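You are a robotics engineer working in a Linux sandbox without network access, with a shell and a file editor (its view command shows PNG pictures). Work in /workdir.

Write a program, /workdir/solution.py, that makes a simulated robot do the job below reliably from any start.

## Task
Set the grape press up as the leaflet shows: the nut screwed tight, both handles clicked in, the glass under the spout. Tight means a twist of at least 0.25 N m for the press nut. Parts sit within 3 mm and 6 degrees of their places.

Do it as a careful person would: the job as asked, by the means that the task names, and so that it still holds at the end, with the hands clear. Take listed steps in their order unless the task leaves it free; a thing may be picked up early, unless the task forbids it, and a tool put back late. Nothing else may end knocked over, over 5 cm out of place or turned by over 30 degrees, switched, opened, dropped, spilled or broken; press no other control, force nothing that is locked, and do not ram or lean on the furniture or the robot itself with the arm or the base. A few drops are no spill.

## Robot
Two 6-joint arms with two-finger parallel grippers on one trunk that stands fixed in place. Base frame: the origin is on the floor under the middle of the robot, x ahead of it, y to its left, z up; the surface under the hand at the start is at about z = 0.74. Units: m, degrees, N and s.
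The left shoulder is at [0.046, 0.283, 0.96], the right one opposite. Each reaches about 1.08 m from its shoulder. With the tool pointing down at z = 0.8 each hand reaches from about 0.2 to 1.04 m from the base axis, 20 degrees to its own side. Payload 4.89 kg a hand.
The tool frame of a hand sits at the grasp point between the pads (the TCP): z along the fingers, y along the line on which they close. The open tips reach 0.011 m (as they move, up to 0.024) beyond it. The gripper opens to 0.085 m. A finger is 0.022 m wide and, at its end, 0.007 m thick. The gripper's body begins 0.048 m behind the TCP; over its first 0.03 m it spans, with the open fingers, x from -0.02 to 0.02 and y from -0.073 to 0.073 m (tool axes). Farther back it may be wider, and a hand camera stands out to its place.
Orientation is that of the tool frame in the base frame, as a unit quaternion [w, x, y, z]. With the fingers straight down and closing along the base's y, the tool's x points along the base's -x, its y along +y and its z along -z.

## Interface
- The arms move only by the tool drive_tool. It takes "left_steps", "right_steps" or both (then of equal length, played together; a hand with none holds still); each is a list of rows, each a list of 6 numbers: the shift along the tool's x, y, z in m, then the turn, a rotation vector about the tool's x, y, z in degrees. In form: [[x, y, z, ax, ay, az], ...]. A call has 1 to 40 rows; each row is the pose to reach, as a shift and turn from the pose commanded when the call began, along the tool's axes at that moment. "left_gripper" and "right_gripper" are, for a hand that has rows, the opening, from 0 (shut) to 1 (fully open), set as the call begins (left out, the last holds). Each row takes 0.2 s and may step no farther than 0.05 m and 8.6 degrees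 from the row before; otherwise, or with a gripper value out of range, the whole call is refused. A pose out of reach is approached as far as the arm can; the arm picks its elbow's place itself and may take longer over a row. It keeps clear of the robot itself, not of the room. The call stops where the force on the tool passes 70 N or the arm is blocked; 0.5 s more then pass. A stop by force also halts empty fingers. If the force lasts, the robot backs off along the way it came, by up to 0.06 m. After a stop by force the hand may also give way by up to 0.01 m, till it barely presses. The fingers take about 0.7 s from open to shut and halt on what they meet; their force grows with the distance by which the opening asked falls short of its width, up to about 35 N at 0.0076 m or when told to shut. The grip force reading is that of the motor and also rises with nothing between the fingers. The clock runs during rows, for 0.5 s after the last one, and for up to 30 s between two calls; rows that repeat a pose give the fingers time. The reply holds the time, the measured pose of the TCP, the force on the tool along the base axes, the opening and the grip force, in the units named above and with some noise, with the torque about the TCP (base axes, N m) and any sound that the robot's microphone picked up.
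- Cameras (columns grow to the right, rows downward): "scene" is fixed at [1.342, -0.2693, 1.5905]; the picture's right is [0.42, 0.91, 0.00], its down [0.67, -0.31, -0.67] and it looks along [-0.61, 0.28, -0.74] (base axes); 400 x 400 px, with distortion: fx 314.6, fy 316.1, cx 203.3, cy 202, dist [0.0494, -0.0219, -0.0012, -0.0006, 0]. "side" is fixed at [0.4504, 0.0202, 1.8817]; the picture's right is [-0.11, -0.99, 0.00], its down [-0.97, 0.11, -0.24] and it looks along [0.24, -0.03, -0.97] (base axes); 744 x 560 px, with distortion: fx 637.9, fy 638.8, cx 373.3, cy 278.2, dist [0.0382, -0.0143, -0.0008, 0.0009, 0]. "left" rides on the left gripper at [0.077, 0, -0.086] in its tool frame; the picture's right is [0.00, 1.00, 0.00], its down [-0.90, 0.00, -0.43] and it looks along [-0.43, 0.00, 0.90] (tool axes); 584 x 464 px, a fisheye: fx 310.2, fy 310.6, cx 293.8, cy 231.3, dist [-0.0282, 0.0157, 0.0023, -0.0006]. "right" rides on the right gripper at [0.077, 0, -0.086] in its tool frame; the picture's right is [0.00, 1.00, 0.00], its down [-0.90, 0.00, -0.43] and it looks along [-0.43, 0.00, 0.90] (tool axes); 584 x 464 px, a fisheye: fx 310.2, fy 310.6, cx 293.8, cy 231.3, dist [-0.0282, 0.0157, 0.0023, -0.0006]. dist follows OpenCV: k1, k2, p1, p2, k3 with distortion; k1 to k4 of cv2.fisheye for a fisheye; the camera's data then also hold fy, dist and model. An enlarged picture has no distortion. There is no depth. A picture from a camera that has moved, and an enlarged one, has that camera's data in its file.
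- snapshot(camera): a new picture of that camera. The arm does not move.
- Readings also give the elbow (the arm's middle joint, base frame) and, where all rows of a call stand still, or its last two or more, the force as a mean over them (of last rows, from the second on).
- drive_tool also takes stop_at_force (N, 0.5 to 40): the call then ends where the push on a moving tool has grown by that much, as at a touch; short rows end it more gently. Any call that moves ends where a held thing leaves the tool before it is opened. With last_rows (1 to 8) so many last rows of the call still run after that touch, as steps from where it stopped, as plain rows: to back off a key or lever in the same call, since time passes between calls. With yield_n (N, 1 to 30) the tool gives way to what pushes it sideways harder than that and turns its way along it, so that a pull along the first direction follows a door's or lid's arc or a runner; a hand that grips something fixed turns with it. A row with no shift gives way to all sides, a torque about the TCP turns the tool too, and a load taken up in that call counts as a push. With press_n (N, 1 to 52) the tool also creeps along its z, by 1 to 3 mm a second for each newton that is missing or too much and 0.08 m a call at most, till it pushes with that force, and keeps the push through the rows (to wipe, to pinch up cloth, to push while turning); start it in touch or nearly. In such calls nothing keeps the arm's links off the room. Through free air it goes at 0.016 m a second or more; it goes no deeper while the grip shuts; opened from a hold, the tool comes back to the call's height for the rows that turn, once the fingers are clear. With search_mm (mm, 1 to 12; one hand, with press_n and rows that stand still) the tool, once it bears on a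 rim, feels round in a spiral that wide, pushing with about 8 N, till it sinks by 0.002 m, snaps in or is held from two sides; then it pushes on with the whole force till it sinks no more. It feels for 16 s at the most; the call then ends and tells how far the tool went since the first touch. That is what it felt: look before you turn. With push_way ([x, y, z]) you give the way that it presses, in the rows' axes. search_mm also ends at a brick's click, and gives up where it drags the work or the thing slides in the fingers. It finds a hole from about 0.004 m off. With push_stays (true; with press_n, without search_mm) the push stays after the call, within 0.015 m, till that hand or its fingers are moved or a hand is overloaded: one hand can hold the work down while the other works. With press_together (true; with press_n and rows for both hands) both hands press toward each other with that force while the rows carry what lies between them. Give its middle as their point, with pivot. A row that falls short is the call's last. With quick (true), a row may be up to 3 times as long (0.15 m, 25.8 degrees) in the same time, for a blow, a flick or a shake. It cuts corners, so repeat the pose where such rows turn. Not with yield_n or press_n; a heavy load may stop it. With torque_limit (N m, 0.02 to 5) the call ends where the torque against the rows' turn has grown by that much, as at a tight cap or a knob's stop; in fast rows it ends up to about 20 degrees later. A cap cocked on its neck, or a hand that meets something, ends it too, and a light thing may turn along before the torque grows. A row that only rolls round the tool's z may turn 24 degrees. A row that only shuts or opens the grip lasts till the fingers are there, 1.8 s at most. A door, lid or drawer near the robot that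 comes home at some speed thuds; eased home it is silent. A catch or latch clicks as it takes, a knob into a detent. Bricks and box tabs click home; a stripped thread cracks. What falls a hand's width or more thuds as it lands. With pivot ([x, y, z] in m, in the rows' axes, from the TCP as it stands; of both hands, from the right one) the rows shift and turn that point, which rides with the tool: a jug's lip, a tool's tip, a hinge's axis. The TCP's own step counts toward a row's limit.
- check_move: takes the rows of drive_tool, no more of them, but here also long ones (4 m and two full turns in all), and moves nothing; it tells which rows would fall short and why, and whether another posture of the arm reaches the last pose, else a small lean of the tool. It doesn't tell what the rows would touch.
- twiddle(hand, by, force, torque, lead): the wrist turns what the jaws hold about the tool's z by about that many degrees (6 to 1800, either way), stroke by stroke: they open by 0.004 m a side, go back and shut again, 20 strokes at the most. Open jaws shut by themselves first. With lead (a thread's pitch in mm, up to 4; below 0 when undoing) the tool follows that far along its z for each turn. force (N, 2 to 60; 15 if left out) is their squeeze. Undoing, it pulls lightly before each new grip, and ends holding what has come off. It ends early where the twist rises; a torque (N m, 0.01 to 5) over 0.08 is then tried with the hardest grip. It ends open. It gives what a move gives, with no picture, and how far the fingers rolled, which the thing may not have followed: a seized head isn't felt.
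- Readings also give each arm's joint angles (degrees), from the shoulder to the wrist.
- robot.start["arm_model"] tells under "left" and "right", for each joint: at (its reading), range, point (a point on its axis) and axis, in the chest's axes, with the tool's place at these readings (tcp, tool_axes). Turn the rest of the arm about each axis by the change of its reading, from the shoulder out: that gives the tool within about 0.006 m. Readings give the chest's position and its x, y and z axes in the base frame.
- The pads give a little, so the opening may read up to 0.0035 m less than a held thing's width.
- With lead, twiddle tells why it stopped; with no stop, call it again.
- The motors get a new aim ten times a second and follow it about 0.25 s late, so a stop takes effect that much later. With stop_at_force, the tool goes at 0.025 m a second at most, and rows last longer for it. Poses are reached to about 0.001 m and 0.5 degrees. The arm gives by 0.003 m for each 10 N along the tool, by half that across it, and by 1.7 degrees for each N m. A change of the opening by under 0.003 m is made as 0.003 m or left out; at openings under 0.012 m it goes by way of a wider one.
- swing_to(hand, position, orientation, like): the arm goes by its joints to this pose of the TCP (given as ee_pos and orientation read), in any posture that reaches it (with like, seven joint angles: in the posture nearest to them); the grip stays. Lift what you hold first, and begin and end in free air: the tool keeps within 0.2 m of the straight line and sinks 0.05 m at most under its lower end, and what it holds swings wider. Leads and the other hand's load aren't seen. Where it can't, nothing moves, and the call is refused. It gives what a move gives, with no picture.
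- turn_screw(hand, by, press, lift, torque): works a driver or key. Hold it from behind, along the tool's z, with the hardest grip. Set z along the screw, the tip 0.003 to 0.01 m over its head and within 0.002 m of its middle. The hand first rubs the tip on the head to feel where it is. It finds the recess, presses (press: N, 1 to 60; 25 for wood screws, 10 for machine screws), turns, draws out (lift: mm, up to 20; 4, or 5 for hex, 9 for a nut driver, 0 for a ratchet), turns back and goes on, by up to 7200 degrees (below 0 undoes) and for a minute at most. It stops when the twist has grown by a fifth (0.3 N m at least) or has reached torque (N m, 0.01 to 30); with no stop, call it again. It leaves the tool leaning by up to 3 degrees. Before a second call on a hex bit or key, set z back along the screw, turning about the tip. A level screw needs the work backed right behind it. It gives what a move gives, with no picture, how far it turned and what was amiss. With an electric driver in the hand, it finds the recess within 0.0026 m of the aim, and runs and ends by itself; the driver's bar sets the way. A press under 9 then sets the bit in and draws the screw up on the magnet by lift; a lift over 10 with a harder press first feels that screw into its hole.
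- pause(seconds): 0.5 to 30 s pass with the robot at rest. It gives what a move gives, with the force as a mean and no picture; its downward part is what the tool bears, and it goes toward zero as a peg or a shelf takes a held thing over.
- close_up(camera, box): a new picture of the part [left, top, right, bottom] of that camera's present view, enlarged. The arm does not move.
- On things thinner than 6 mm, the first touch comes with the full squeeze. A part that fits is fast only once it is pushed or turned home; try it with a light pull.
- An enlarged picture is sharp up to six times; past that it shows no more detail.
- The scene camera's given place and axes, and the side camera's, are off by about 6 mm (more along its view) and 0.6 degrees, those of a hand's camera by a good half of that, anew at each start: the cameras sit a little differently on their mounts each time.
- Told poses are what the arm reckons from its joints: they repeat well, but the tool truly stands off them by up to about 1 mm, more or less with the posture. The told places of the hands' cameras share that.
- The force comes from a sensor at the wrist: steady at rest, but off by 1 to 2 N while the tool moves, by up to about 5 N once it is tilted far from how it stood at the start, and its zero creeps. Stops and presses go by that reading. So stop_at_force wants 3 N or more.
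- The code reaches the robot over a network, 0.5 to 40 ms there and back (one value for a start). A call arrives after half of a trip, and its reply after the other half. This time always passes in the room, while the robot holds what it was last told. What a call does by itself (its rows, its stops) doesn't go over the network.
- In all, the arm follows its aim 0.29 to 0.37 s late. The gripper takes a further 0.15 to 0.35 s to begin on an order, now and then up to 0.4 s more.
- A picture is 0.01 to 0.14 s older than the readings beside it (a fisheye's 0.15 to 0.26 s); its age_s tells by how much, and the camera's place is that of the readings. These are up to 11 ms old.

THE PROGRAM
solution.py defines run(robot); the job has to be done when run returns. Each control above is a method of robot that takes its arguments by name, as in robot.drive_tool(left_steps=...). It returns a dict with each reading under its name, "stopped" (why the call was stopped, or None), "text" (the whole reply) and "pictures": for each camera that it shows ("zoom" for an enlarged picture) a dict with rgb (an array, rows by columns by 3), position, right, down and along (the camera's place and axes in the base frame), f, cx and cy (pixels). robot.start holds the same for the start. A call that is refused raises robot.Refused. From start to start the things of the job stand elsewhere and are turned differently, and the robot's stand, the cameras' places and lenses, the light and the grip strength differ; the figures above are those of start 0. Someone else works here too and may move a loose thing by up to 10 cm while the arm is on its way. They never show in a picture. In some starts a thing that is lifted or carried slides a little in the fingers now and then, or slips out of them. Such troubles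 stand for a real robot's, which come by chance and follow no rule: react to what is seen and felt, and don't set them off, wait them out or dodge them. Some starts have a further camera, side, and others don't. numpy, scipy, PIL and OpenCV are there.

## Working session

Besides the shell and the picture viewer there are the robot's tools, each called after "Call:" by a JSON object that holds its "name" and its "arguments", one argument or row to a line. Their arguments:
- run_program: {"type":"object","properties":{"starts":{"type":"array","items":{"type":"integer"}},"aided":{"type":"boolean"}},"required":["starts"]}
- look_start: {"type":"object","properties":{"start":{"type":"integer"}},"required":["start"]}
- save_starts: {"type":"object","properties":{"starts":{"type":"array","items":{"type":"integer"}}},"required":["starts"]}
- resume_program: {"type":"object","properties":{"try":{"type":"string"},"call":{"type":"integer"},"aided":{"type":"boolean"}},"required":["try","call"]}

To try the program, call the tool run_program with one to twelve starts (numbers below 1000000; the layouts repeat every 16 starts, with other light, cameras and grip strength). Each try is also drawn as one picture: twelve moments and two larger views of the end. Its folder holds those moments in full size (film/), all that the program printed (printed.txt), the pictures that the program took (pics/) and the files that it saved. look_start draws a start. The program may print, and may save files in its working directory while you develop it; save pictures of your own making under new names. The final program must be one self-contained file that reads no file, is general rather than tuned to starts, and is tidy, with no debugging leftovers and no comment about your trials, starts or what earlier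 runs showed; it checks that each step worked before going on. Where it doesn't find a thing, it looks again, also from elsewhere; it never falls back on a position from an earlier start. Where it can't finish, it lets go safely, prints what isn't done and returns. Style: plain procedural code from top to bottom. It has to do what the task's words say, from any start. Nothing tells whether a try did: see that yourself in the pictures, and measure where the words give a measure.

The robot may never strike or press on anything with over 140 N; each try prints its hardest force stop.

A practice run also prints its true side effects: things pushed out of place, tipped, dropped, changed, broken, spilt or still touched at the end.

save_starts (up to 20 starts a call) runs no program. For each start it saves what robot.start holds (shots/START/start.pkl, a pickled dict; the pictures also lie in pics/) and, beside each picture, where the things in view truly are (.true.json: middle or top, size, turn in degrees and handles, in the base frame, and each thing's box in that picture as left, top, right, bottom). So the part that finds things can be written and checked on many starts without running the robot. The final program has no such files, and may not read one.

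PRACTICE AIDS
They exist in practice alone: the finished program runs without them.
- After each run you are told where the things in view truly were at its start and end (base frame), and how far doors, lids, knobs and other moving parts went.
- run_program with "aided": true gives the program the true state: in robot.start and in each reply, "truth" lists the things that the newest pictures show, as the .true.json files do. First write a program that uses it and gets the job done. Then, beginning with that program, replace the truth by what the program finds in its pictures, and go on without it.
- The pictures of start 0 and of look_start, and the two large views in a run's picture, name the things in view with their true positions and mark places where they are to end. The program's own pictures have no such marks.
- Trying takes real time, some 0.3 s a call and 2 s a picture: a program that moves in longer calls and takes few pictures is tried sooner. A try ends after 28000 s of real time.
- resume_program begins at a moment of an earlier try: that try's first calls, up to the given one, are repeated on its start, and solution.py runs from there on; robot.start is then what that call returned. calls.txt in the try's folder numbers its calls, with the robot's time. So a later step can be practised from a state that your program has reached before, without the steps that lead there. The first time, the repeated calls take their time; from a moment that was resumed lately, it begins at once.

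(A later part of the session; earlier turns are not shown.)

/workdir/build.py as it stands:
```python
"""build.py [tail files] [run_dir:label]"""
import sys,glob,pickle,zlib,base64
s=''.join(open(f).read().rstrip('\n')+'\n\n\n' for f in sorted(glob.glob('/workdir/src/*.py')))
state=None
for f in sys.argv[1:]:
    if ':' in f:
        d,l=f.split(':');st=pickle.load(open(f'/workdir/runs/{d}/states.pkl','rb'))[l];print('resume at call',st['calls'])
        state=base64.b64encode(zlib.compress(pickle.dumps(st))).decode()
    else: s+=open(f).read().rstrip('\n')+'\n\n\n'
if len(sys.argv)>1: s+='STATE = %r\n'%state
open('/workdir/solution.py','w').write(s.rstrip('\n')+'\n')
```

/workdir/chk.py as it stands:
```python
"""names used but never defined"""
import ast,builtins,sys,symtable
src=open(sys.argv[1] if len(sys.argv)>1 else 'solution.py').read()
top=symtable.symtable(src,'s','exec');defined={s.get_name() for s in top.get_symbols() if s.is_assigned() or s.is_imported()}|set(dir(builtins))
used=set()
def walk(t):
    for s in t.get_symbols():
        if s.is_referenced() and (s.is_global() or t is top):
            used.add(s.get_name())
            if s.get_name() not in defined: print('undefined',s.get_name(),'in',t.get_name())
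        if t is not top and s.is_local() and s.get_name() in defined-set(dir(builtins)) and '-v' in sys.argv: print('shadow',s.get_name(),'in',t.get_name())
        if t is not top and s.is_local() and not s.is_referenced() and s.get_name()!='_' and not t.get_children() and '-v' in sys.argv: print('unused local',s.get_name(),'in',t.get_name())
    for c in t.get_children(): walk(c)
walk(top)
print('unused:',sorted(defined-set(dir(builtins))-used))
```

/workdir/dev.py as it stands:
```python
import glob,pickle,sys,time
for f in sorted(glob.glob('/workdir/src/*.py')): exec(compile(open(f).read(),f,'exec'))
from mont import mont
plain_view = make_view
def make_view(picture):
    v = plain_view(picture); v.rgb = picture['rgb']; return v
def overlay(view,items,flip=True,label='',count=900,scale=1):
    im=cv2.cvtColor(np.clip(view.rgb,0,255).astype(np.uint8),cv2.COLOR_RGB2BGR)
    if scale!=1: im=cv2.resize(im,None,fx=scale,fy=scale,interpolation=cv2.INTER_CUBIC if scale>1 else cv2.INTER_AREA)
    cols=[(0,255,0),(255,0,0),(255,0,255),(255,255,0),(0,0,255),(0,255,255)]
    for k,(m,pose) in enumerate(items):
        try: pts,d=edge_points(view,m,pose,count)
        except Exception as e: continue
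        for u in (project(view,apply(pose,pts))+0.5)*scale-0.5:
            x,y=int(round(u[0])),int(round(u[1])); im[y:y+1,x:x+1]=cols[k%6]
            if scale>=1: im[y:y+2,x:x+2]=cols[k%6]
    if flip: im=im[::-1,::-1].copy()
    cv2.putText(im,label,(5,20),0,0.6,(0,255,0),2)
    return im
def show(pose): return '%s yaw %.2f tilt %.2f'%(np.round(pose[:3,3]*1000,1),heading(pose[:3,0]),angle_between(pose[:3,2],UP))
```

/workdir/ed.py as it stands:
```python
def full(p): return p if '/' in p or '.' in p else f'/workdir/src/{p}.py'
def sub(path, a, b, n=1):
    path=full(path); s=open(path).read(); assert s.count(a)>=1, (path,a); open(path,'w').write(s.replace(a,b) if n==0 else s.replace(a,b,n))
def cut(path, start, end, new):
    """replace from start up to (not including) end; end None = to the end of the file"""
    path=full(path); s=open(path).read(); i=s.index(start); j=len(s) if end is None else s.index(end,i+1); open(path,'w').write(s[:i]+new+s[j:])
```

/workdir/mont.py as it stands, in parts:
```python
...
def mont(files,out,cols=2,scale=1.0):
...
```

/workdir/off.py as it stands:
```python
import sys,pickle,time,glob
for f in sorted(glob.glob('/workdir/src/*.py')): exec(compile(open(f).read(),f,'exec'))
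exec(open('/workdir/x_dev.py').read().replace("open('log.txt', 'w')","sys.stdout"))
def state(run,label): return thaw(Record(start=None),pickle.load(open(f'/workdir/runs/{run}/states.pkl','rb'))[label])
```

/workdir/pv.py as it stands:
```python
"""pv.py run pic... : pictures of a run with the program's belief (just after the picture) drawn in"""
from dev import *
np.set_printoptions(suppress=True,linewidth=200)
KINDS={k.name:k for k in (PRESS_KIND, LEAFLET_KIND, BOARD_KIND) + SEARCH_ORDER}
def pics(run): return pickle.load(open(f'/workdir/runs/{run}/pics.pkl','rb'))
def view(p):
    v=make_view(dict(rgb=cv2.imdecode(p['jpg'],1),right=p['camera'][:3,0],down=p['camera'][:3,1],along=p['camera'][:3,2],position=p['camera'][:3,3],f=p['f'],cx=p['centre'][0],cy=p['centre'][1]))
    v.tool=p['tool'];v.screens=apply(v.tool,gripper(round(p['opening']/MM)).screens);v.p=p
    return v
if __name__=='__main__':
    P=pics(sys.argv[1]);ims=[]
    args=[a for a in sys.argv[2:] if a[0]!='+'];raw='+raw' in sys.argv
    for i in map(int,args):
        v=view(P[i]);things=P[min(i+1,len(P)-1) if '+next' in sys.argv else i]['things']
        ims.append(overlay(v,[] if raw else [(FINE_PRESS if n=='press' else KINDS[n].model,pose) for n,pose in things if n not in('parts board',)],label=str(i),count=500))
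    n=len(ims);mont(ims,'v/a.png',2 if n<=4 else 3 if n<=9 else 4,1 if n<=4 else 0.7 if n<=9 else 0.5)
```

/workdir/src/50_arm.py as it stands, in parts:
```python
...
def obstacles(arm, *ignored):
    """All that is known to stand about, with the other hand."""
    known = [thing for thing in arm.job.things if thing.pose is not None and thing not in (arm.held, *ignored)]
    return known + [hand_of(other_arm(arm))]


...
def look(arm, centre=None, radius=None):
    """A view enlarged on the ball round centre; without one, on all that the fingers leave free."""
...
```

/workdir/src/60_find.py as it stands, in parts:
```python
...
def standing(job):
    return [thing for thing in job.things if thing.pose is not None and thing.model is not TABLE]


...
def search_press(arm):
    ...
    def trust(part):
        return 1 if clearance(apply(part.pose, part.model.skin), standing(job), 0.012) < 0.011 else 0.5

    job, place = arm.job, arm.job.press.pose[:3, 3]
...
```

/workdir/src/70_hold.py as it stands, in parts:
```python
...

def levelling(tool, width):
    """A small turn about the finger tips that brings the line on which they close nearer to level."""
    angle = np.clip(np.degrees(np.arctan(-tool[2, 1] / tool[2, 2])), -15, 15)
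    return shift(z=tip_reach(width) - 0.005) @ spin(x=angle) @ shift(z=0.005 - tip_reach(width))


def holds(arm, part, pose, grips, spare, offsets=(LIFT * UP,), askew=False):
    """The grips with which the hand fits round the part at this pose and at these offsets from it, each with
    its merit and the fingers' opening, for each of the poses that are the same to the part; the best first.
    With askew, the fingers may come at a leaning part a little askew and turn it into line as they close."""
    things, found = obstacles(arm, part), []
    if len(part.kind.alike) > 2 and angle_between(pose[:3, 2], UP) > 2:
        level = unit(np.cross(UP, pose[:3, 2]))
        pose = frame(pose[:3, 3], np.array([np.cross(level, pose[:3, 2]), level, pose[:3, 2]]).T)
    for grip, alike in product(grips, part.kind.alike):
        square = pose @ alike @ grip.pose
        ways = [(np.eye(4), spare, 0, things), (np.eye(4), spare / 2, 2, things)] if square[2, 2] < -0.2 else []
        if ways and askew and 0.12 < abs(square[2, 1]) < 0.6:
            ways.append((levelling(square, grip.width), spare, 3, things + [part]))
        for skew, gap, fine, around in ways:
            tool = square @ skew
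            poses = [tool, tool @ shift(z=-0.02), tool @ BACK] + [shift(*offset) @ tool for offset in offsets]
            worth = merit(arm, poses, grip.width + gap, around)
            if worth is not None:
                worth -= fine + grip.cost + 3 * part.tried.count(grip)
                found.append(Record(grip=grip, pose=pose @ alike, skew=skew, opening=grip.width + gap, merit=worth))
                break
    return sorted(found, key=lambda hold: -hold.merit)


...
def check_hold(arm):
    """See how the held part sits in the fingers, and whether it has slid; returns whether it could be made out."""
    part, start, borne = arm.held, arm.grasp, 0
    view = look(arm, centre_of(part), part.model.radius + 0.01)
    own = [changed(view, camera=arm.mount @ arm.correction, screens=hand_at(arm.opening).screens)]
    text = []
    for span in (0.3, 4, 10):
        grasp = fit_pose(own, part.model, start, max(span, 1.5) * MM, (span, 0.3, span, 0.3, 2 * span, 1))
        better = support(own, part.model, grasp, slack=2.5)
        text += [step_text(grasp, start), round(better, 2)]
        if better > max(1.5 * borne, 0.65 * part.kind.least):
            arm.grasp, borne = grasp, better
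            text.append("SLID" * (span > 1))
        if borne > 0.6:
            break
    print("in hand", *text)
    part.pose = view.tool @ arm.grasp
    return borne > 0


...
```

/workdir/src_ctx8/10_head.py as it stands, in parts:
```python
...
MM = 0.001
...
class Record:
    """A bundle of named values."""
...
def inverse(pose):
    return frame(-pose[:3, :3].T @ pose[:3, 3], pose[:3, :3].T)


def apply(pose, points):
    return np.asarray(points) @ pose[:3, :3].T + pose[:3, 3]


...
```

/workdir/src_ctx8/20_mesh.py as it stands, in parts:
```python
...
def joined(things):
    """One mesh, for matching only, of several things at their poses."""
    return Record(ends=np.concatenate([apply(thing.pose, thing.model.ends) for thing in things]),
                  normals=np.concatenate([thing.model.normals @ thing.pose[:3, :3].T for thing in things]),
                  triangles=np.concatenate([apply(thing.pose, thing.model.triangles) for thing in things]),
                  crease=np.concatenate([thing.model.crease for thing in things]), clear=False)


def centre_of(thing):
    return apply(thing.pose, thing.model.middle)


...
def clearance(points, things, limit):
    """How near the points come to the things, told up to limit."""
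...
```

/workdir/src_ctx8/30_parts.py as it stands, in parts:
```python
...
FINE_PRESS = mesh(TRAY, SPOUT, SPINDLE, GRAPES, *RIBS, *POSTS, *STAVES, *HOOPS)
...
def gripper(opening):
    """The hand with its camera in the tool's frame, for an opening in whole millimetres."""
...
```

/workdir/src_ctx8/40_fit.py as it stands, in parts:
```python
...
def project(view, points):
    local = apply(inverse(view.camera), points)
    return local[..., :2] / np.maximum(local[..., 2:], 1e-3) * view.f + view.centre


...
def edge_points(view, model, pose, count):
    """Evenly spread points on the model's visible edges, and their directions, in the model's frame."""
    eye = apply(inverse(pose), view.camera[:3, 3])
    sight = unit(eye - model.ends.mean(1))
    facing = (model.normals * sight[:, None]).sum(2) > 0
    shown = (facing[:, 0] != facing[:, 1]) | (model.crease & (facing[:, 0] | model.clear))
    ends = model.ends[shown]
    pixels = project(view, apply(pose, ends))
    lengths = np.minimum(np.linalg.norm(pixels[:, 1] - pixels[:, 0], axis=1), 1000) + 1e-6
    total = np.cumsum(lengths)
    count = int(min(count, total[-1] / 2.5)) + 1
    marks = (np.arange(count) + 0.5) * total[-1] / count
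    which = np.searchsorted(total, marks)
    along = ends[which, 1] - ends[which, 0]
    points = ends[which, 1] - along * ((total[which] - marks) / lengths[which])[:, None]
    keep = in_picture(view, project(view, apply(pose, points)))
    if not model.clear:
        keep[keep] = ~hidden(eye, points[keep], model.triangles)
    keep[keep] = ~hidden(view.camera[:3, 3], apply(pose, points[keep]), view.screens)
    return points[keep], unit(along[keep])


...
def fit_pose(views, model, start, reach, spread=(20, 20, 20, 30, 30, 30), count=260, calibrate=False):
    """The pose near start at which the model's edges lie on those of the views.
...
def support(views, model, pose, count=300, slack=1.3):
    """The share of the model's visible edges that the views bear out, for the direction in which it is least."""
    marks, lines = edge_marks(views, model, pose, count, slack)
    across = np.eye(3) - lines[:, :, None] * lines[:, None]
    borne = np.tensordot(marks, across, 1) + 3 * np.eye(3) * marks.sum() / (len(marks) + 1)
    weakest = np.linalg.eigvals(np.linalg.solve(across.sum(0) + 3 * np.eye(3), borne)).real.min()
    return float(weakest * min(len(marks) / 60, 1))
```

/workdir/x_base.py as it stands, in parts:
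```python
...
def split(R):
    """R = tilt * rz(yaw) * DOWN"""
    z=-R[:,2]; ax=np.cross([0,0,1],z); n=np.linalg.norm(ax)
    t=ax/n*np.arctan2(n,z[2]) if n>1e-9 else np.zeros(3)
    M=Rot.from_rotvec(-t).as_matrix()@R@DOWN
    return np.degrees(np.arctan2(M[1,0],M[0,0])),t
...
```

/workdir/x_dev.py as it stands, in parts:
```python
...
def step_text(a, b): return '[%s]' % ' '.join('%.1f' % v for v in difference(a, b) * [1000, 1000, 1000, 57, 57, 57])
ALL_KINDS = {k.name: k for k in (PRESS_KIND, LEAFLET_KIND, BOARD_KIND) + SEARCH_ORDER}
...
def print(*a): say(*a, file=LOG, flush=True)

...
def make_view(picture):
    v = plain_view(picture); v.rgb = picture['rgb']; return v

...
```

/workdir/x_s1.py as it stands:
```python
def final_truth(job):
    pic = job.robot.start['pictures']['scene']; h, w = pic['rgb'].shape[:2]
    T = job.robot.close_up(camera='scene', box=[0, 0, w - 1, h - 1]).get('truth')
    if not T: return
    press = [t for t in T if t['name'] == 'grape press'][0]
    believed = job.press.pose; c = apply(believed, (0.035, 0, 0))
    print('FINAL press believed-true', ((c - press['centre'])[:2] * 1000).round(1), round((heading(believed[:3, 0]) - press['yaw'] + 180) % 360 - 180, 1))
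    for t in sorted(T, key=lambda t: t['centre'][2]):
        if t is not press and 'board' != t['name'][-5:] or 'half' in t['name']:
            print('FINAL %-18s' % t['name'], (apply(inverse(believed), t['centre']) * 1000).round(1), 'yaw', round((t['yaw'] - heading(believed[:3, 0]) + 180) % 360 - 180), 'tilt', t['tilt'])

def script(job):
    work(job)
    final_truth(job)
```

View /workdir/v/a.png

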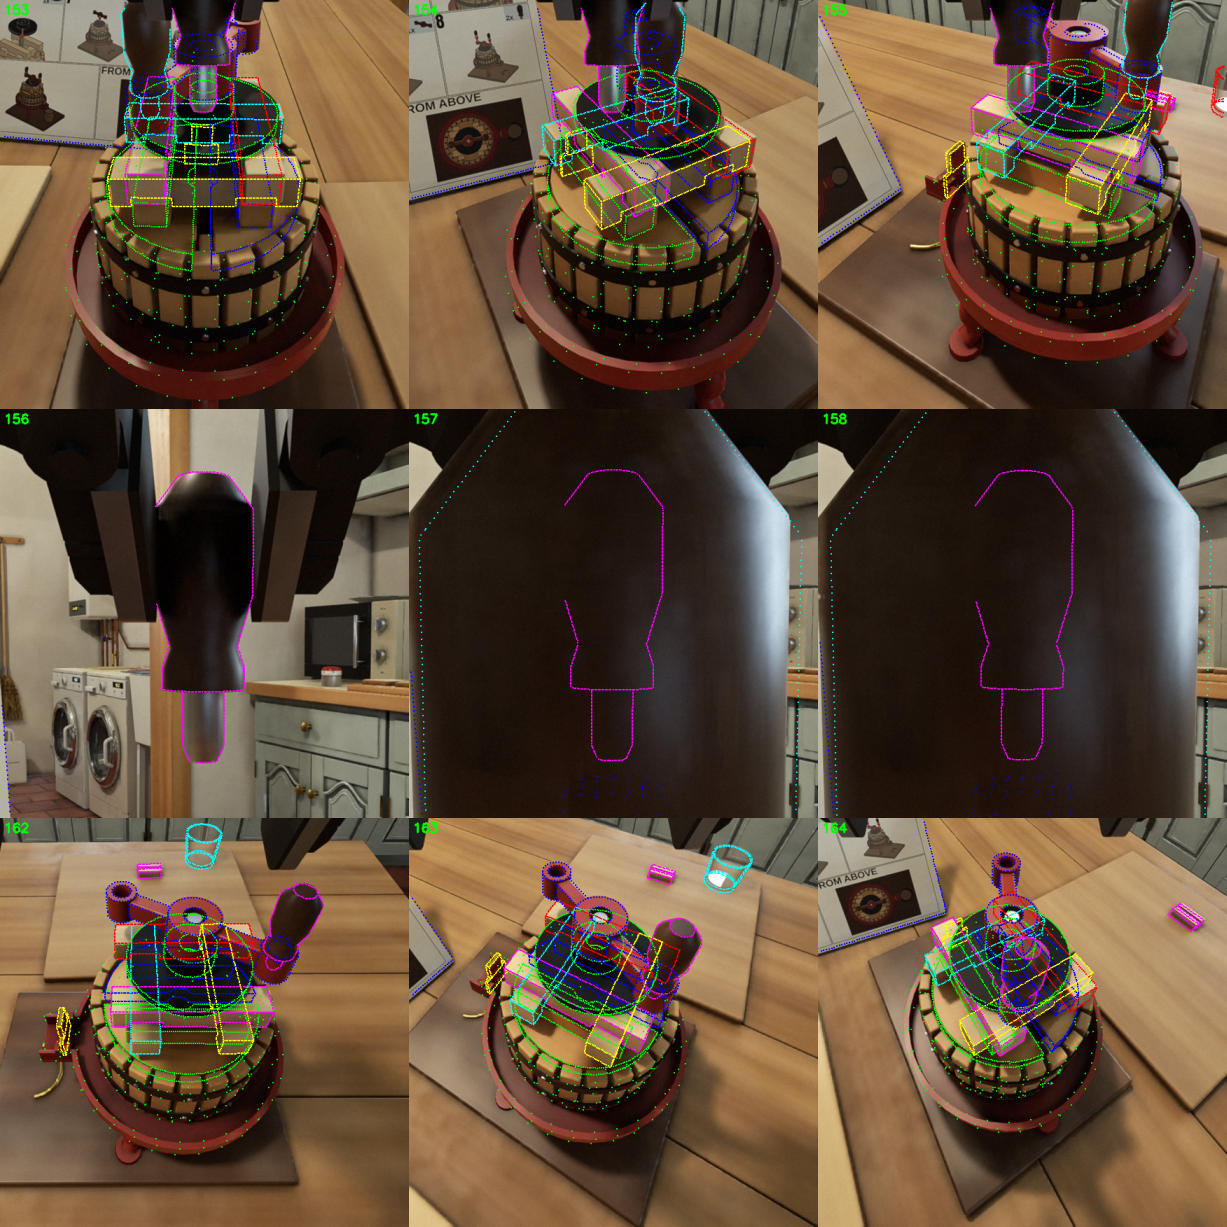

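```bash
cd /workdir && awk '/pic 122 /,/pic 172 /' runs/026_start103/log.txt | grep -v "^   (pic.*) $" | cut -c1-190; python pv.py 026_start103 153 154 155 156 157 158 159 160 163 +raw
```

```text
press [0.2 -0.0 0.1 -0.0 -0.0 0.0] [0.71 0.66]
refit nut [722.3 -32.4 954.3] yaw -176.8 tilt 0.4 0.69 [0.67 0.71]
refit thrust plate [721.6 -33.2 924.2] yaw -14.4 tilt 0.3 0.7 [0.65 0.7 ]
refit notched block [720.6  -6.  915.7] yaw 3.2 tilt 1.5 0.75 [0.51 0.82]
refit notched block [724.  -59.8 915.3] yaw -177.1 tilt 0.3 0.82 [0.81 0.85]
refit notched block [750.  -31.2 902. ] yaw 92.8 tilt 0.4 0.78 [0.67 0.87]
refit notched block [695.3 -34.  902. ] yaw 92.6 tilt 0.5 0.71 [0.69 0.7 ]
refit half round board [722.  -32.5 870.3] yaw 3.1 tilt 4.6 0.85 [0.38 0.72]
refit half round board [722.1 -33.4 869.2] yaw -177.5 tilt 1.7 0.73 [0.73 0.74]
SITS half round board [ 0.6  0.3 -0.5] 1.9
SITS half round board [1.5 0.2 0.5] 4.6
SITS notched block [ 0.2 -0.2 -0.4] 0.8
SITS notched block [-0.6  0.  -0.5] 0.6
SITS notched block [-0.1  0.1  0.6] 0.4
SITS notched block [0.3 0.3 1. ] 1.5
SITS thrust plate [0.8 0.5 0.2] 0.3
SITS nut [ 0.  -0.2  0. ] 0.4
== STATE open4x call 303 t 627.7 real 609 cpu 76
stroke 0.0304 17 [ -0.1  -0.1 213. ] yaw 179.9 tilt 0.0 [ 0.19 -0.16  0.09] [-4.9 -0.6  2.3]
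stroke 0.0304 17 [ -0.1  -0.1 212.1] yaw -0.0 tilt 0.0 [0.11 0.03 0.08] [-4.3 -0.1  3.1]
stroke 0.0304 17 [ -0.1  -0.1 211.3] yaw 179.8 tilt 0.0 [ 0.16 -0.06  0.07] [-1.2  1.3  4.1]
stroke 0.0304 17 [ -0.1  -0.1 210.4] yaw -0.5 tilt 0.0 [ 0.08 -0.13  0.07] [-4.7  0.1  4.6]
stroke 0.0304 17 [ -0.1  -0.1 209.6] yaw 179.7 tilt 0.0 [-0.04  0.1   0.09] [-3.7  0.6  2. ]
stroke 0.0304 17 [ -0.1  -0.1 208.7] yaw -0.3 tilt 0.0 [ 0.12 -0.1   0.07] [-1.9  2.1  3.9]
stroke 0.0304 17 [ -0.1  -0.1 207.9] yaw 179.9 tilt 0.0 [0.13 0.02 0.08] [-4.2 -0.4  3.4]
stroke 0.0304 17 [ -0.1  -0.1 207. ] yaw -0.1 tilt 0.0 [ 0.13 -0.02  0.07] [-4.2  0.   3.3]
stroke 0.0304 17 [ -0.1  -0.1 206.2] yaw 179.9 tilt 0.0 [ 0.07 -0.04  0.09] [-1.5  2.2  3.3]
stroke 0.0304 17 [ -0.1  -0.1 205.3] yaw 0.2 tilt 0.0 [ 0.18 -0.04  0.07] [ 0.6 -1.1  2.5]
stroke 0.0304 17 [ -0.1  -0.1 204.5] yaw -179.8 tilt 0.0 [0.08 0.03 0.06] [-0.4 -1.2  3.8]
stroke 0.0304 17 [ -0.1  -0.1 203.7] yaw 0.1 tilt 0.0 [ 0.13 -0.03  0.13] [3.1 0.3 2.3]
   [404 drive_tool: stopped in row 3 (right hand): the torque grew by the amount asked | []]
stroke 0.0304 -151 [ -0.1  -0.1 203.7] yaw -11.5 tilt 0.0 [ 0.12 -0.06 -0.13] [ 0.1 -0.9  1.2]
fine 0.19 [ 0.2 -0.6  0.7]
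fine 0.25 [-0.7 -1.4  1.6]
fine 0.27 [-0.9 -1.3  0.9]
fine 0.34 [-0.5 -0.8  1. ]
fine 0.42 [0.9 0.  0.9]
press [0.1 0.0 -0.7 0.0 -0.0 -0.0] [0.67 0.7 ]
refit nut [722.5 -32.6 943.7] yaw 154.4 tilt 0.2 0.68 [0.66 0.71]
SITS nut [ 0.  -0.2  0. ] 0.1
== STATE open3 call 415 t 928.5 real 817 cpu 77
refit handle [909.5 169.1 761.9] yaw 155.7 tilt 90.0 0.76 [0.76 0.77]
holds left 54 165
holds right 0 168
hold -2.5 2.0 0.012 0.0 [[0.0, -0.0, -1.0, 0.018], [0.0, -1.0, 0.0, 0.0], [-1.0, -0.0, 0.0, 0.012]]
before taking [0.2 0.0 -0.1 0.2 0.4 -0.1] 0.76
grip 0.0188 -0.1 29.4 [-0.9  0.3  0.3]
   (pic 128 call 427 t=969) TRUE held off (tool axes) [-0.1 -0.2 -0. ] tilt 90 (thought 90)
in hand [-0.4 0.2 -0.4 -0.0 -0.4 0.3] 0.81 
   (pic 129 call 429 t=972) TRUE held off (tool axes) [ 0.5 -0.6  0.2] tilt 90 (thought 90)
in hand [-0.0 -0.0 -0.1 -0.0 -0.1 0.1] 0.82 
put down handle [696.6 196.3 761.6] yaw 95.5 tilt 90.0
refit handle [696.6 195.7 761.7] yaw 91.0 tilt 89.9 0.78 [0.71 0.88]
holds left 54 165
hold -0.11 0.2 0.012 0.0 [[0.5, -0.0, -0.866, 0.02], [0.0, -1.0, 0.0, 0.0], [-0.866, -0.0, -0.5, 0.018]]
before taking [0.0 -0.1 -0.1 -5.3 0.3 -0.2] 0.83
grip 0.0188 -0.1 29.2 [ 0.2  0.8 -0.8]
   (pic 133 call 444 t=1004) TRUE held off (tool axes) [0.1 0.6 0.9] tilt 90 (thought 90)
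in hand [-0.2 0.1 -0.1 -0.0 -0.1 -0.2] 0.76 
   (pic 134 call 446 t=1009) TRUE held off (tool axes) [ 0.6  0.4 -0.3] tilt 0 (thought 0)
in hand [-0.1 -0.1 0.1 -0.0 0.1 0.6] 0.72 
   (pic 135 call 447 t=1009) TRUE held off (tool axes) [ 0.6  0.5 -0.4] tilt 0 (thought 1)
press [-0.1 0.2 0.4 0.1 -0.0 -0.2] [0.66]
   (pic 136 call 449 t=1011) TRUE held off (tool axes) [ 0.6  0.2 -0.5] tilt 0 (thought 0)
in hand [-0.0 -0.1 0.0 -0.0 0.1 0.3] 0.81 
   (pic 137 call 450 t=1011) TRUE held off (tool axes) [ 0.6  0.3 -0.6] tilt 0 (thought 1)
press [0.2 0.2 0.4 0.0 -0.0 0.1] [0.64]
touch 1.6 [ 0.4 -1.9  1.2]
press [-0.0 -0.2 0.3 -0.0 0.0 -0.2] [0.66 0.66]
refit handle [679.  -11.4 981.9] yaw 152.2 tilt 0.2 0.72 [0.67 0.78]
SITS handle [ 0.3 -0.4  0.3] 0.1
== STATE open3x call 458 t 1027.5 real 882 cpu 90
top [-0.4  0.3 -1. ]
   [462 drive_tool:  | ['heard: snap']]
push 20 [-0.2  0.4 -2.3] [-2.3 -2.7 19.7]
press [-0.1 -0.1 -0.3 -0.1 -0.0 0.4] [0.7 0.7]
refit handle [679.2 -11.8 980.1] yaw 149.6 tilt 0.1 0.78 [0.77 0.78]
SITS handle [-0.1 -0.1 -0.3] 0.1
== STATE open2 call 468 t 1054.0 real 895 cpu 90
refit handle [884.  234.1 763.4] yaw 148.5 tilt 89.4 0.67 [0.64 0.69]
holds left 40 91
holds right 0 147
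hold -3.06 3.0 0.012 0.0 [[0.0, 0.0, -1.0, 0.014], [-1.0, 0.0, 0.0, 0.0], [0.0, 1.0, 0.0, -0.001]]
before taking [-0.0 -0.1 -0.8 -5.6 0.5 0.3] 0.87
grip 0.054 -0.0 29.8 [-0.9  0.1 -0.3]
   (pic 145 call 480 t=1092) TRUE held off (tool axes) [-0.9 -0.1  1.6] tilt 90 (thought 90)
in hand [-0.6 0.1 0.6 0.2 -0.1 -0.1] 0.7 
   (pic 146 call 482 t=1097) TRUE held off (tool axes) [-0.2 -0.2  0.4] tilt 90 (thought 90)
in hand [-0.3 -0.1 0.4 0.1 -0.0 0.1] 0.77 
put down handle [696.6 197.6 761.7] yaw -56.9 tilt 90.0
refit handle [696.3 198.  762. ] yaw 132.9 tilt 90.2 0.72 [0.68 0.77]
holds left 78 91
hold -0.19 0.2 0.012 0.0 [[0.5, -0.0, -0.866, 0.02], [0.0, -1.0, 0.0, 0.0], [-0.866, -0.0, -0.5, 0.018]]
before taking [0.2 0.2 -0.1 -0.1 0.1 -0.0] 0.9
grip 0.0188 -0.0 30.1 [-0.4  0.1 -0.7]
   (pic 150 call 497 t=1127) TRUE held off (tool axes) [-0.4 -0.2  0.7] tilt 90 (thought 91)
in hand [-0.1 0.1 0.3 -0.0 -0.2 -0.3] 0.89 
   (pic 151 call 499 t=1133) TRUE held off (tool axes) [ 0.1 -0.4  0.6] tilt 0 (thought 0)
in hand [-0.1 -0.1 0.1 -0.0 -0.1 0.2] 0.8 
   (pic 152 call 500 t=1133) TRUE held off (tool axes) [ 0.2 -0.3  0.6] tilt 0 (thought 0)
press [0.1 0.3 0.2 -0.0 0.0 -0.0] [0.15]
   (pic 153 call 502 t=1137) TRUE held off (tool axes) [ 0.2 -0.2  0.1] tilt 21 (thought 22)
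   [503 drive_tool: stopped in row 8 (left hand): the held thing left the tool | ['heard: thud']]
Setback: the handle has slipped out of the fingers
== STATE setback1 call 503 t 1139.2 real 950 cpu 100
press [0.2 -0.5 -0.1 -0.0 -0.0 -0.3] [0.65 0.66 0.64]
press [-0.2 0.1 0.2 -0.0 0.0 -0.1] [0.62 0.65]
refit handle [679.3 -11.9 980.3] yaw 147.3 tilt 0.2 0.73 [0.67 0.77]
SITS handle [-0.1  0.1 -0. ] 0.2
press [0.4 -0.2 -0.3 0.0 -0.0 0.1] [0.57 0.64]
refit grate [631.4 -38.  817.8] yaw -176.7 tilt 0.4 0.58 [0.55 0.62]
SITS grate [-1.   0.2 -0.6] 0.6
```

View /workdir/v/a.png

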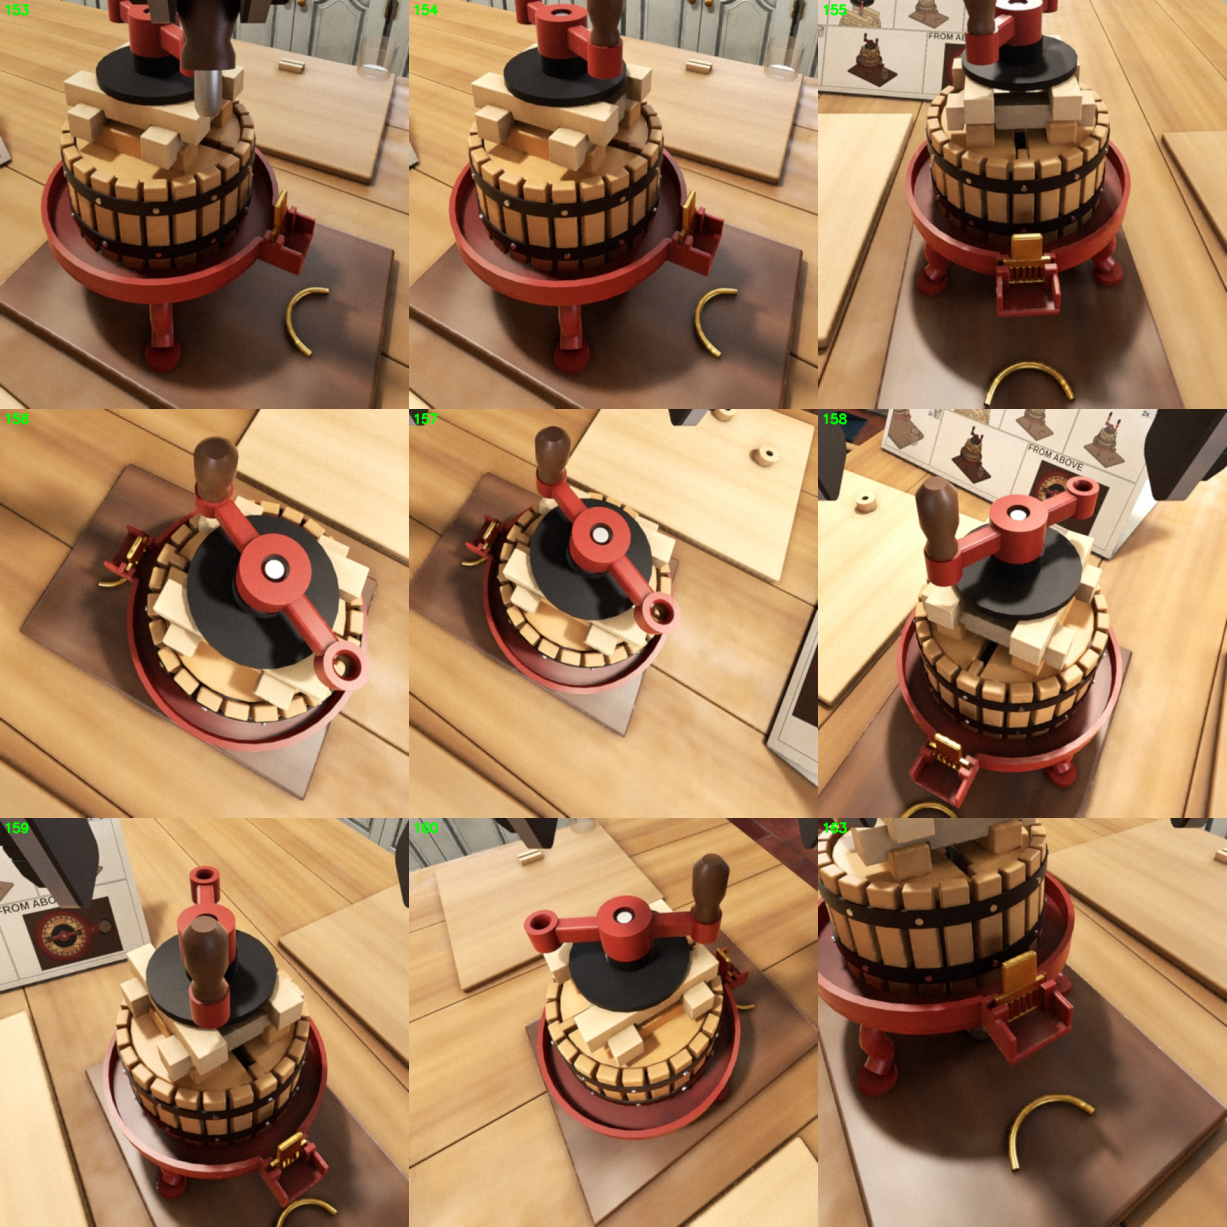

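```bash
cd /workdir && python - <<'EOF'
from pv import *
ims=[]
for r,i in (('026_start103',135),('026_start103',152),('026_start108',152),('026_start103',137)):
    P=pics(r);v=view(P[i])
    ims.append(overlay(v,[(FINE_PRESS if n=='press' else KINDS[n].model,pose) for n,pose in P[i]['things'] if n!='parts board'],label=str(i),count=500))
mont(ims,'v/a.png',4,0.55)
EOF
grep -h "^press" runs/026*/log.txt | awk -F'[' '{print $3}' | tr -d ']' | awk 'NF==1{print int($1*10)}' | sort | uniq -c
```

```text
      4 0
     13 1
      5 2
      5 3
      2 4
     10 5
    160 6
     89 7
```

View /workdir/v/a.png

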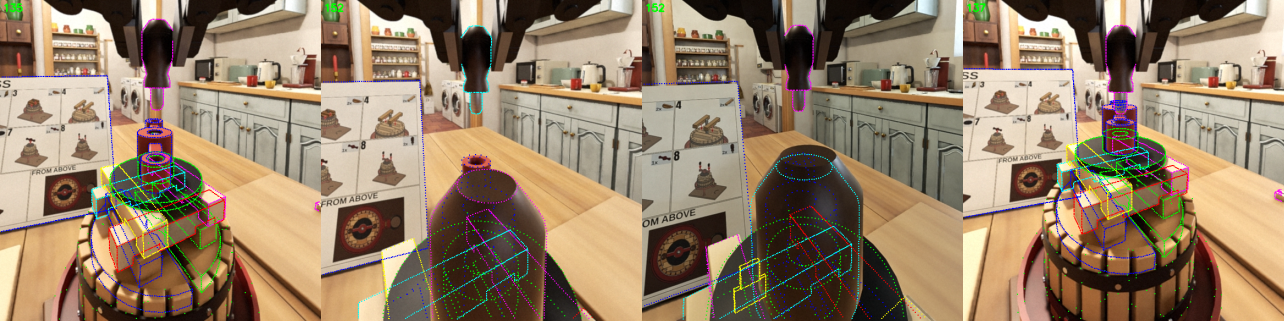

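```bash
cd /workdir && python - <<'EOF'
import glob,re
for f in sorted(glob.glob('runs/026*/log.txt')):
    pic='';part=''
    for l in open(f):
        m=re.match(r'   \(pic (\d+)',l)
        if m: pic=m.group(1)
        if l.startswith('holds'): part=last
        if l.startswith('refit'): last=l.split('[')[0]
        if l.startswith('press'):
            b=[float(x) for x in l.split('[')[2].strip(']\n ').split()]
            if min(b)<0.45: print(f[9:17],pic,part,l.strip())
EOF
```

```text
start100 193 refit glass  press [-0.2 -0.1 0.0 -0.0 -0.0 0.0] [0.11]
start101 167 refit glass  press [-0.7 -0.7 0.0 0.0 -0.0 0.5] [0.07]
start102 136 refit handle  press [-0.1 -0.3 -0.1 0.0 -0.0 -0.2] [0.4]
start102 138 refit handle  press [-0.3 -0.2 -0.1 -0.0 0.0 -0.2] [0.36]
start102 162 refit glass  press [-0.1 -0.6 -0.0 0.0 -0.0 0.0] [0.09]
start103 152 refit handle  press [0.1 0.3 0.2 -0.0 0.0 -0.0] [0.15]
start104 151 refit handle  press [0.3 0.2 -0.1 -0.0 0.0 0.1] [0.21]
start104 157 refit handle  press [-0.1 0.2 0.4 0.0 0.0 -0.0] [0.31]
start104 175 refit glass  press [0.1 0.6 0.1 0.0 -0.0 0.0] [0.23]
start104 181 refit glass  press [0.8 0.3 -0.1 -0.0 0.0 0.0] [0.14]
start105 168 refit glass  press [0.0 -0.4 -0.0 0.0 -0.0 -0.1] [0.1]
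start106 168 refit handle  press [-0.6 0.2 0.1 -0.0 0.0 0.3] [0.18]
start106 174 refit handle  press [-0.4 0.2 -0.0 -0.0 0.0 0.2] [0.34]
start106 196 refit glass  press [0.2 0.5 0.3 -0.0 -0.0 0.0] [0.42]
start106 198 refit glass  press [-0.1 0.2 -0.0 -0.0 -0.0 0.0] [0.1]
start107 181 refit handle  press [0.6 0.9 -0.1 0.0 -0.0 0.5] [0.34]
start107 183 refit handle  press [-0.6 -0.1 0.4 0.0 -0.0 -0.3] [0.38]
start107 214 refit glass  press [0.5 0.8 -0.3 -0.0 0.0 -0.1] [0.19]
start107 220 refit glass  press [0.7 0.6 0.1 -0.0 -0.0 -0.2] [0.08]
start108 152 refit handle  press [-0.0 -0.9 0.0 0.0 0.0 -0.4] [0.11]
start108 169 refit handle  press [-0.3 -0.6 -0.0 -0.0 0.2 -0.1] [0.64 0.33]
start108 180 refit handle  press [-0.1 -0.2 -0.2 -0.0 0.0 -0.2] [0.21]
start108 197 refit handle  press [0.1 -0.7 0.1 0.0 0.1 -0.1] [0.64 0.4 ]
start108 220 refit handle  press [-0.3 0.8 -0.0 -0.0 0.0 -0.0] [0.21]
start108 249 refit handle  press [-0.4 0.6 -0.1 0.0 0.0 -0.0] [0.24]
start108 266 refit handle  press [-0.1 -0.7 0.0 -0.0 0.0 0.1] [0.61 0.35]
start108 279 refit handle  press [-0.3 0.8 0.3 -0.0 0.0 -0.1] [0.15]
start108 296 refit handle  press [0.0 -0.8 -0.2 -0.1 0.0 0.0] [0.63 0.44]
start108 308 refit handle  press [-0.1 0.1 -0.4 -0.0 0.0 0.2] [0.18]
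start108 325 refit handle  press [-0.1 -0.5 0.2 -0.0 0.1 -0.1] [0.64 0.38]
start108 338 refit handle  press [-0.5 0.8 0.1 0.0 0.0 0.1] [0.19]
start109 175 refit glass  press [-0.7 0.1 0.0 -0.0 -0.0 0.4] [0.06]
start110 160 refit glass  press [0.1 -0.2 -0.1 0.0 -0.0 -0.1] [0.11]
start111 167 refit glass  press [-0.5 -0.2 -0.0 0.0 -0.0 0.2] [0.11]
```

```bash
cd /workdir && python - <<'EOF'
from pv import *
ims=[]
for r,i in (('026_start104',175),('026_start107',214),('026_start101',165),('026_start101',167),('026_start104',151),('026_start106',168),('026_start100',181),('026_start106',92)):
    P=pics(r);v=view(P[i])
    ims.append(overlay(v,[(FINE_PRESS if n=='press' else KINDS[n].model,pose) for n,pose in P[i]['things'] if n!='parts board'],label=str(i),count=500))
mont(ims,'v/a.png',4,0.55)
EOF
awk '/pic 178 /,/pic 183 /' runs/026_start100/log.txt | cut -c1-190;  awk '/pic 89 /,/pic 94 /' runs/026_start106/log.txt | cut -c1-190; awk '/pic 62 /,/pic 68 /' runs/026_start104/log.txt | cut -c1-190
```

```text
   (pic 178 call 578 t=1300) 
   (pic 179 call 580 t=1304) 
refit glass [ 627.8 -406.4  749.5] yaw 2.4 tilt 22.2 0.46 [0.42 0.46]
holds right 183 49
hold 0.51 0.0 0.012 0.0 [[-1.0, 0.0, 0.0, 0.0], [0.0, 1.0, 0.0, 0.0], [0.0, 0.0, -1.0, 0.051]]
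   (pic 180 call 582 t=1311) 
before taking [0.3 -0.0 -0.2 0.3 -0.6 -0.4] 0.61
grip 0.0532 0.0 21.0 [-0.9  0.9 -0.3]
   (pic 181 call 586 t=1320) TRUE held off (tool axes) [15.8 -2.8 14. ] tilt 17 (thought 23)
in hand [0.3 0.0 0.0 0.1 -0.8 0.0] 0.09 [6.9 -0.1 -2.1 -0.0 1.2 -0.0] 0.16 [17.3 -0.0 -9.3 -0.1 7.2 0.2] 0.21
Setback: the glass doesn't lift well
== STATE setback3 call 589 t 1326.5 real 1159 cpu 132
   (pic 182 call 591 t=1329) 
   (pic 183 call 593 t=1331) 
   (pic 89 call 208 t=406) 
   (pic 90 call 210 t=410) 
refit notched block [ 746.1 -257.6  761. ] yaw 106.6 tilt 0.2 0.7 [0.65 0.8 ]
holds right 142 53
hold -2.21 2.5 0.012 0.0 [[-1.0, 0.0, 0.0, 0.03], [0.0, 1.0, 0.0, 0.0], [0.0, 0.0, -1.0, 0.024]]
   (pic 91 call 212 t=417) 
before taking [-0.0 -0.2 0.3 -0.0 0.1 0.0] 0.94
grip 0.018 -0.1 27.3 [ 0.6  0.  -0.3]
   (pic 92 call 216 t=426) TRUE held off (tool axes) [-77.6   0.4  -0.1] tilt 0 (thought 0)
in hand [-0.0 0.2 0.1 0.0 0.1 0.3] 0.14 [3.4 0.1 1.0 0.0 0.8 0.3] 0.23 [7.6 0.1 7.5 0.0 7.8 0.2] 0.2
Setback: the notched block doesn't lift well
== STATE setback1 call 219 t 433.7 real 541 cpu 72
   (pic 93 call 221 t=437) 
   (pic 94 call 223 t=439) 
   (pic 62 call 155 t=344) 
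press [0.3 0.4 -0.0 0.1 -0.0 -0.0] [0.71 0.67]
refit half round board [636.   64.9 870.4] yaw 170.3 tilt 0.3 0.69 [0.62 0.77]
refit half round board [636.6  64.8 870.4] yaw -9.5 tilt 0.9 0.73 [0.67 0.76]
SITS half round board [ 0.2  0.1 -0. ] 0.9
SITS half round board [-0.7 -0.3  0.3] 0.5
== STATE open9 call 155 t 344.4 real 450 cpu 54
   (pic 63 call 157 t=348) 
   (pic 64 call 159 t=352) 
refit notched block [760.1 276.7 760.4] yaw 90.0 tilt 0.9 0.73 [0.72 0.74]
holds left 100 54
hold -2.27 2.5 0.012 0.0 [[1.0, -0.0, 0.0, 0.03], [-0.0, -1.0, 0.0, 0.0], [0.0, -0.0, -1.0, 0.024]]
   (pic 65 call 161 t=360) 
before taking [-0.4 0.6 1.0 0.4 -0.1 -0.1] 0.92
grip 0.0296 6.1 0.1 [ 0.  -0.1  0.5]
Setback: the fingers didn't get round the notched block
== STATE setback1 call 164 t 366.0 real 470 cpu 59
   (pic 66 call 167 t=375) 
   (pic 67 call 169 t=379) 
refit notched block [ 694.8 -173.8  762.2] yaw 94.5 tilt 0.5 0.68 [0.55 0.74]
holds right 177 36
hold -2.24 2.5 0.012 0.0 [[-1.0, 0.0, 0.0, 0.03], [0.0, 1.0, 0.0, 0.0], [0.0, 0.0, -1.0, 0.024]]
   (pic 68 call 171 t=385) 
```

View /workdir/v/a.png

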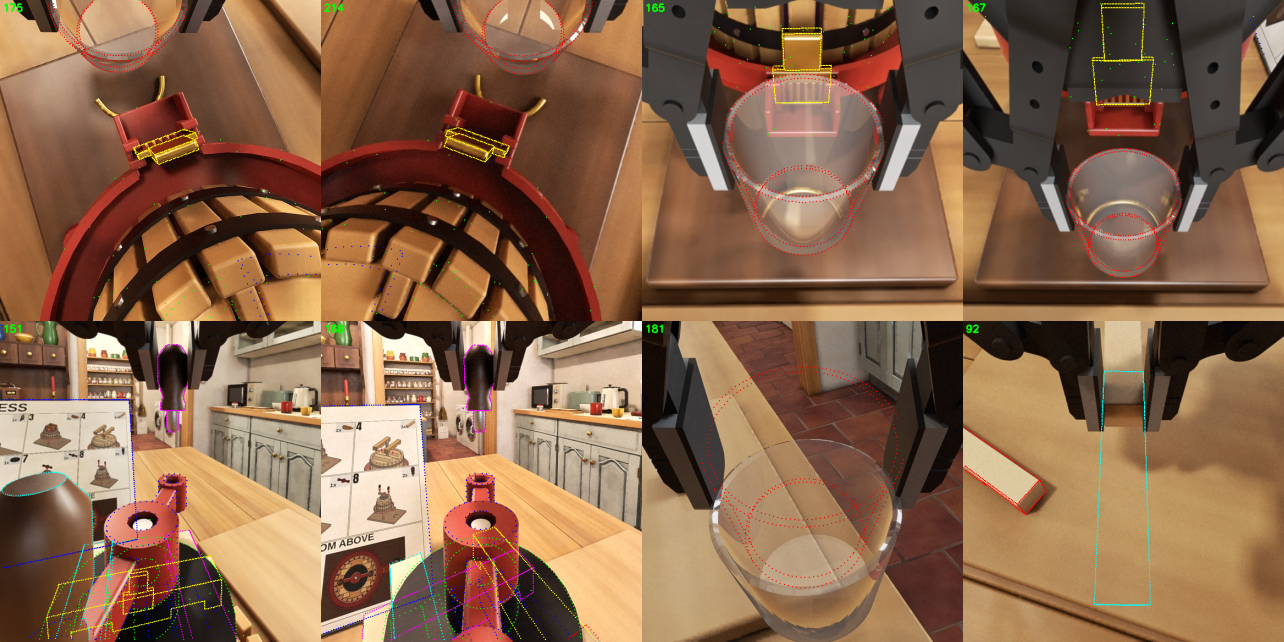

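```bash
cd /workdir && python - <<'EOF'
from ed import *
sub('40_fit','''    ends = model.ends[shown]
    pixels = project(view, apply(pose, ends))
    lengths = np.minimum(np.linalg.norm(pixels[:, 1] - pixels[:, 0], axis=1), 1000) + 1e-6
''','''    ends = model.ends[shown]
    pixels = project(view, apply(pose, ends))
    framed = ((pixels.max(1) > 0) & (pixels.min(1) < view.size)).all(1)
    lengths = np.minimum(np.linalg.norm(pixels[:, 1] - pixels[:, 0], axis=1), 1000) * framed + 1e-6
''')
sub('70_hold','''def levelling(tool, width):''','''def sight_is_free(arm, tool, things, margin):
    """Whether the things leave this margin round the first stretch of the camera's sight toward the fingers."""
    return clearance(np.linspace((tool @ arm.mount)[:3, 3], tool[:3, 3], 11)[:7], things, margin) >= margin


def levelling(tool, width):''')
sub('70_hold','''                worth -= fine + grip.cost + 3 * part.tried.count(grip)
''','''                worth -= fine + grip.cost + 3 * part.tried.count(grip) + (not sight_is_free(arm, tool, things, 0.025))
''')
sub('70_hold','''    view = look(arm, centre_of(part), part.model.radius + 0.01)
    own =''','''    if not sight_is_free(arm, arm.aim, obstacles(arm), 0.008):
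        return True
    view = look(arm, centre_of(part), part.model.radius + 0.01)
    own =''')
sub('60_find','''        return 1 if clearance(apply(part.pose, part.model.skin), standing(job), 0.012) < 0.011 else 0.5
''','''        return 1 if -0.004 < clearance(apply(part.pose, part.model.skin), standing(job), 0.012) < 0.011 else 0.5
''')
EOF
cat > d18.py <<'EOF'
from off import *
import pv
def V(p):
    v=make_view(dict(rgb=cv2.imdecode(p['jpg'],1),right=p['camera'][:3,0],down=p['camera'][:3,1],along=p['camera'][:3,2],position=p['camera'][:3,3],f=p['f'],cx=p['centre'][0],cy=p['centre'][1]))
    v.screens=apply(p['tool'],gripper(round(p['opening']/MM)).screens);return v
for a in sys.argv[1:]:
    r,i=a.split(':');p=pv.pics('026_start'+r)[int(i)];v=V(p)
    press=[t for n,t in p['things'] if n=='press'][0]
    on=[Record(model=ALL_KINDS[n].model,pose=inverse(press)@t) for n,t in p['things'] if ALL_KINDS[n].grips and np.linalg.norm((t-press)[:2,3])<0.1 and np.linalg.norm(t[:3,3]-p['tool'][:3,3])>0.03 and n!='glass']
    model=joined([Record(model=FINE_PRESS,pose=np.eye(4))]+on)
    v.screens=np.concatenate([v.screens]+[apply(press@o.pose,o.model.triangles) for o in on])
    pose=fit_pose([v],model,press,0.003,(3,3,.7,.15,.15,1.5),1200)
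    print(a,len(on),len(edge_points(v,model,pose,1200)[0]),step_text(pose,press),round(support([v],model,pose,1200,1.6),2))
EOF
python d18.py 104:175 107:214 101:165 101:167 104:151 106:168 103:152 108:152 103:135 102:136 107:181 109:175 106:196
```

```text
104:175 11 520 [0.0 0.3 -0.7 -0.1 0.0 -0.2] 0.58
107:214 11 574 [0.7 0.4 -0.2 -0.1 0.1 0.1] 0.55
101:165 11 319 [-1.0 -0.8 -0.3 0.0 -0.0 0.5] 0.57
101:167 11 168 [0.0 -0.3 -0.1 0.0 0.0 0.0] 0.18
104:151 10 102 [0.4 0.2 -0.2 -0.0 0.0 -0.1] 0.7
106:168 9 153 [-1.1 0.3 0.5 -0.0 0.0 -0.0] 0.6
103:152 10 85 [-0.2 0.4 0.2 0.0 0.0 -0.1] 0.75
108:152 10 66 [0.2 -1.0 0.1 0.0 -0.0 0.1] 0.53
103:135 9 351 [-0.0 0.2 0.3 0.1 -0.0 -0.2] 0.62
102:136 9 108 [-0.1 -0.3 -0.1 0.0 -0.0 -0.2] 0.4
107:181 9 137 [0.4 1.1 -0.0 0.1 -0.0 0.3] 0.64
109:175 11 128 [0.1 -0.9 -0.1 0.0 0.0 -0.0] 0.24
106:196 11 351 [0.0 0.3 0.6 -0.0 -0.0 -0.1] 0.44
```

```bash
cd /workdir
python build.py x_dev.py x_s1.py && python chk.py
```

```text
unused: ['ALL_KINDS', 'run']
```

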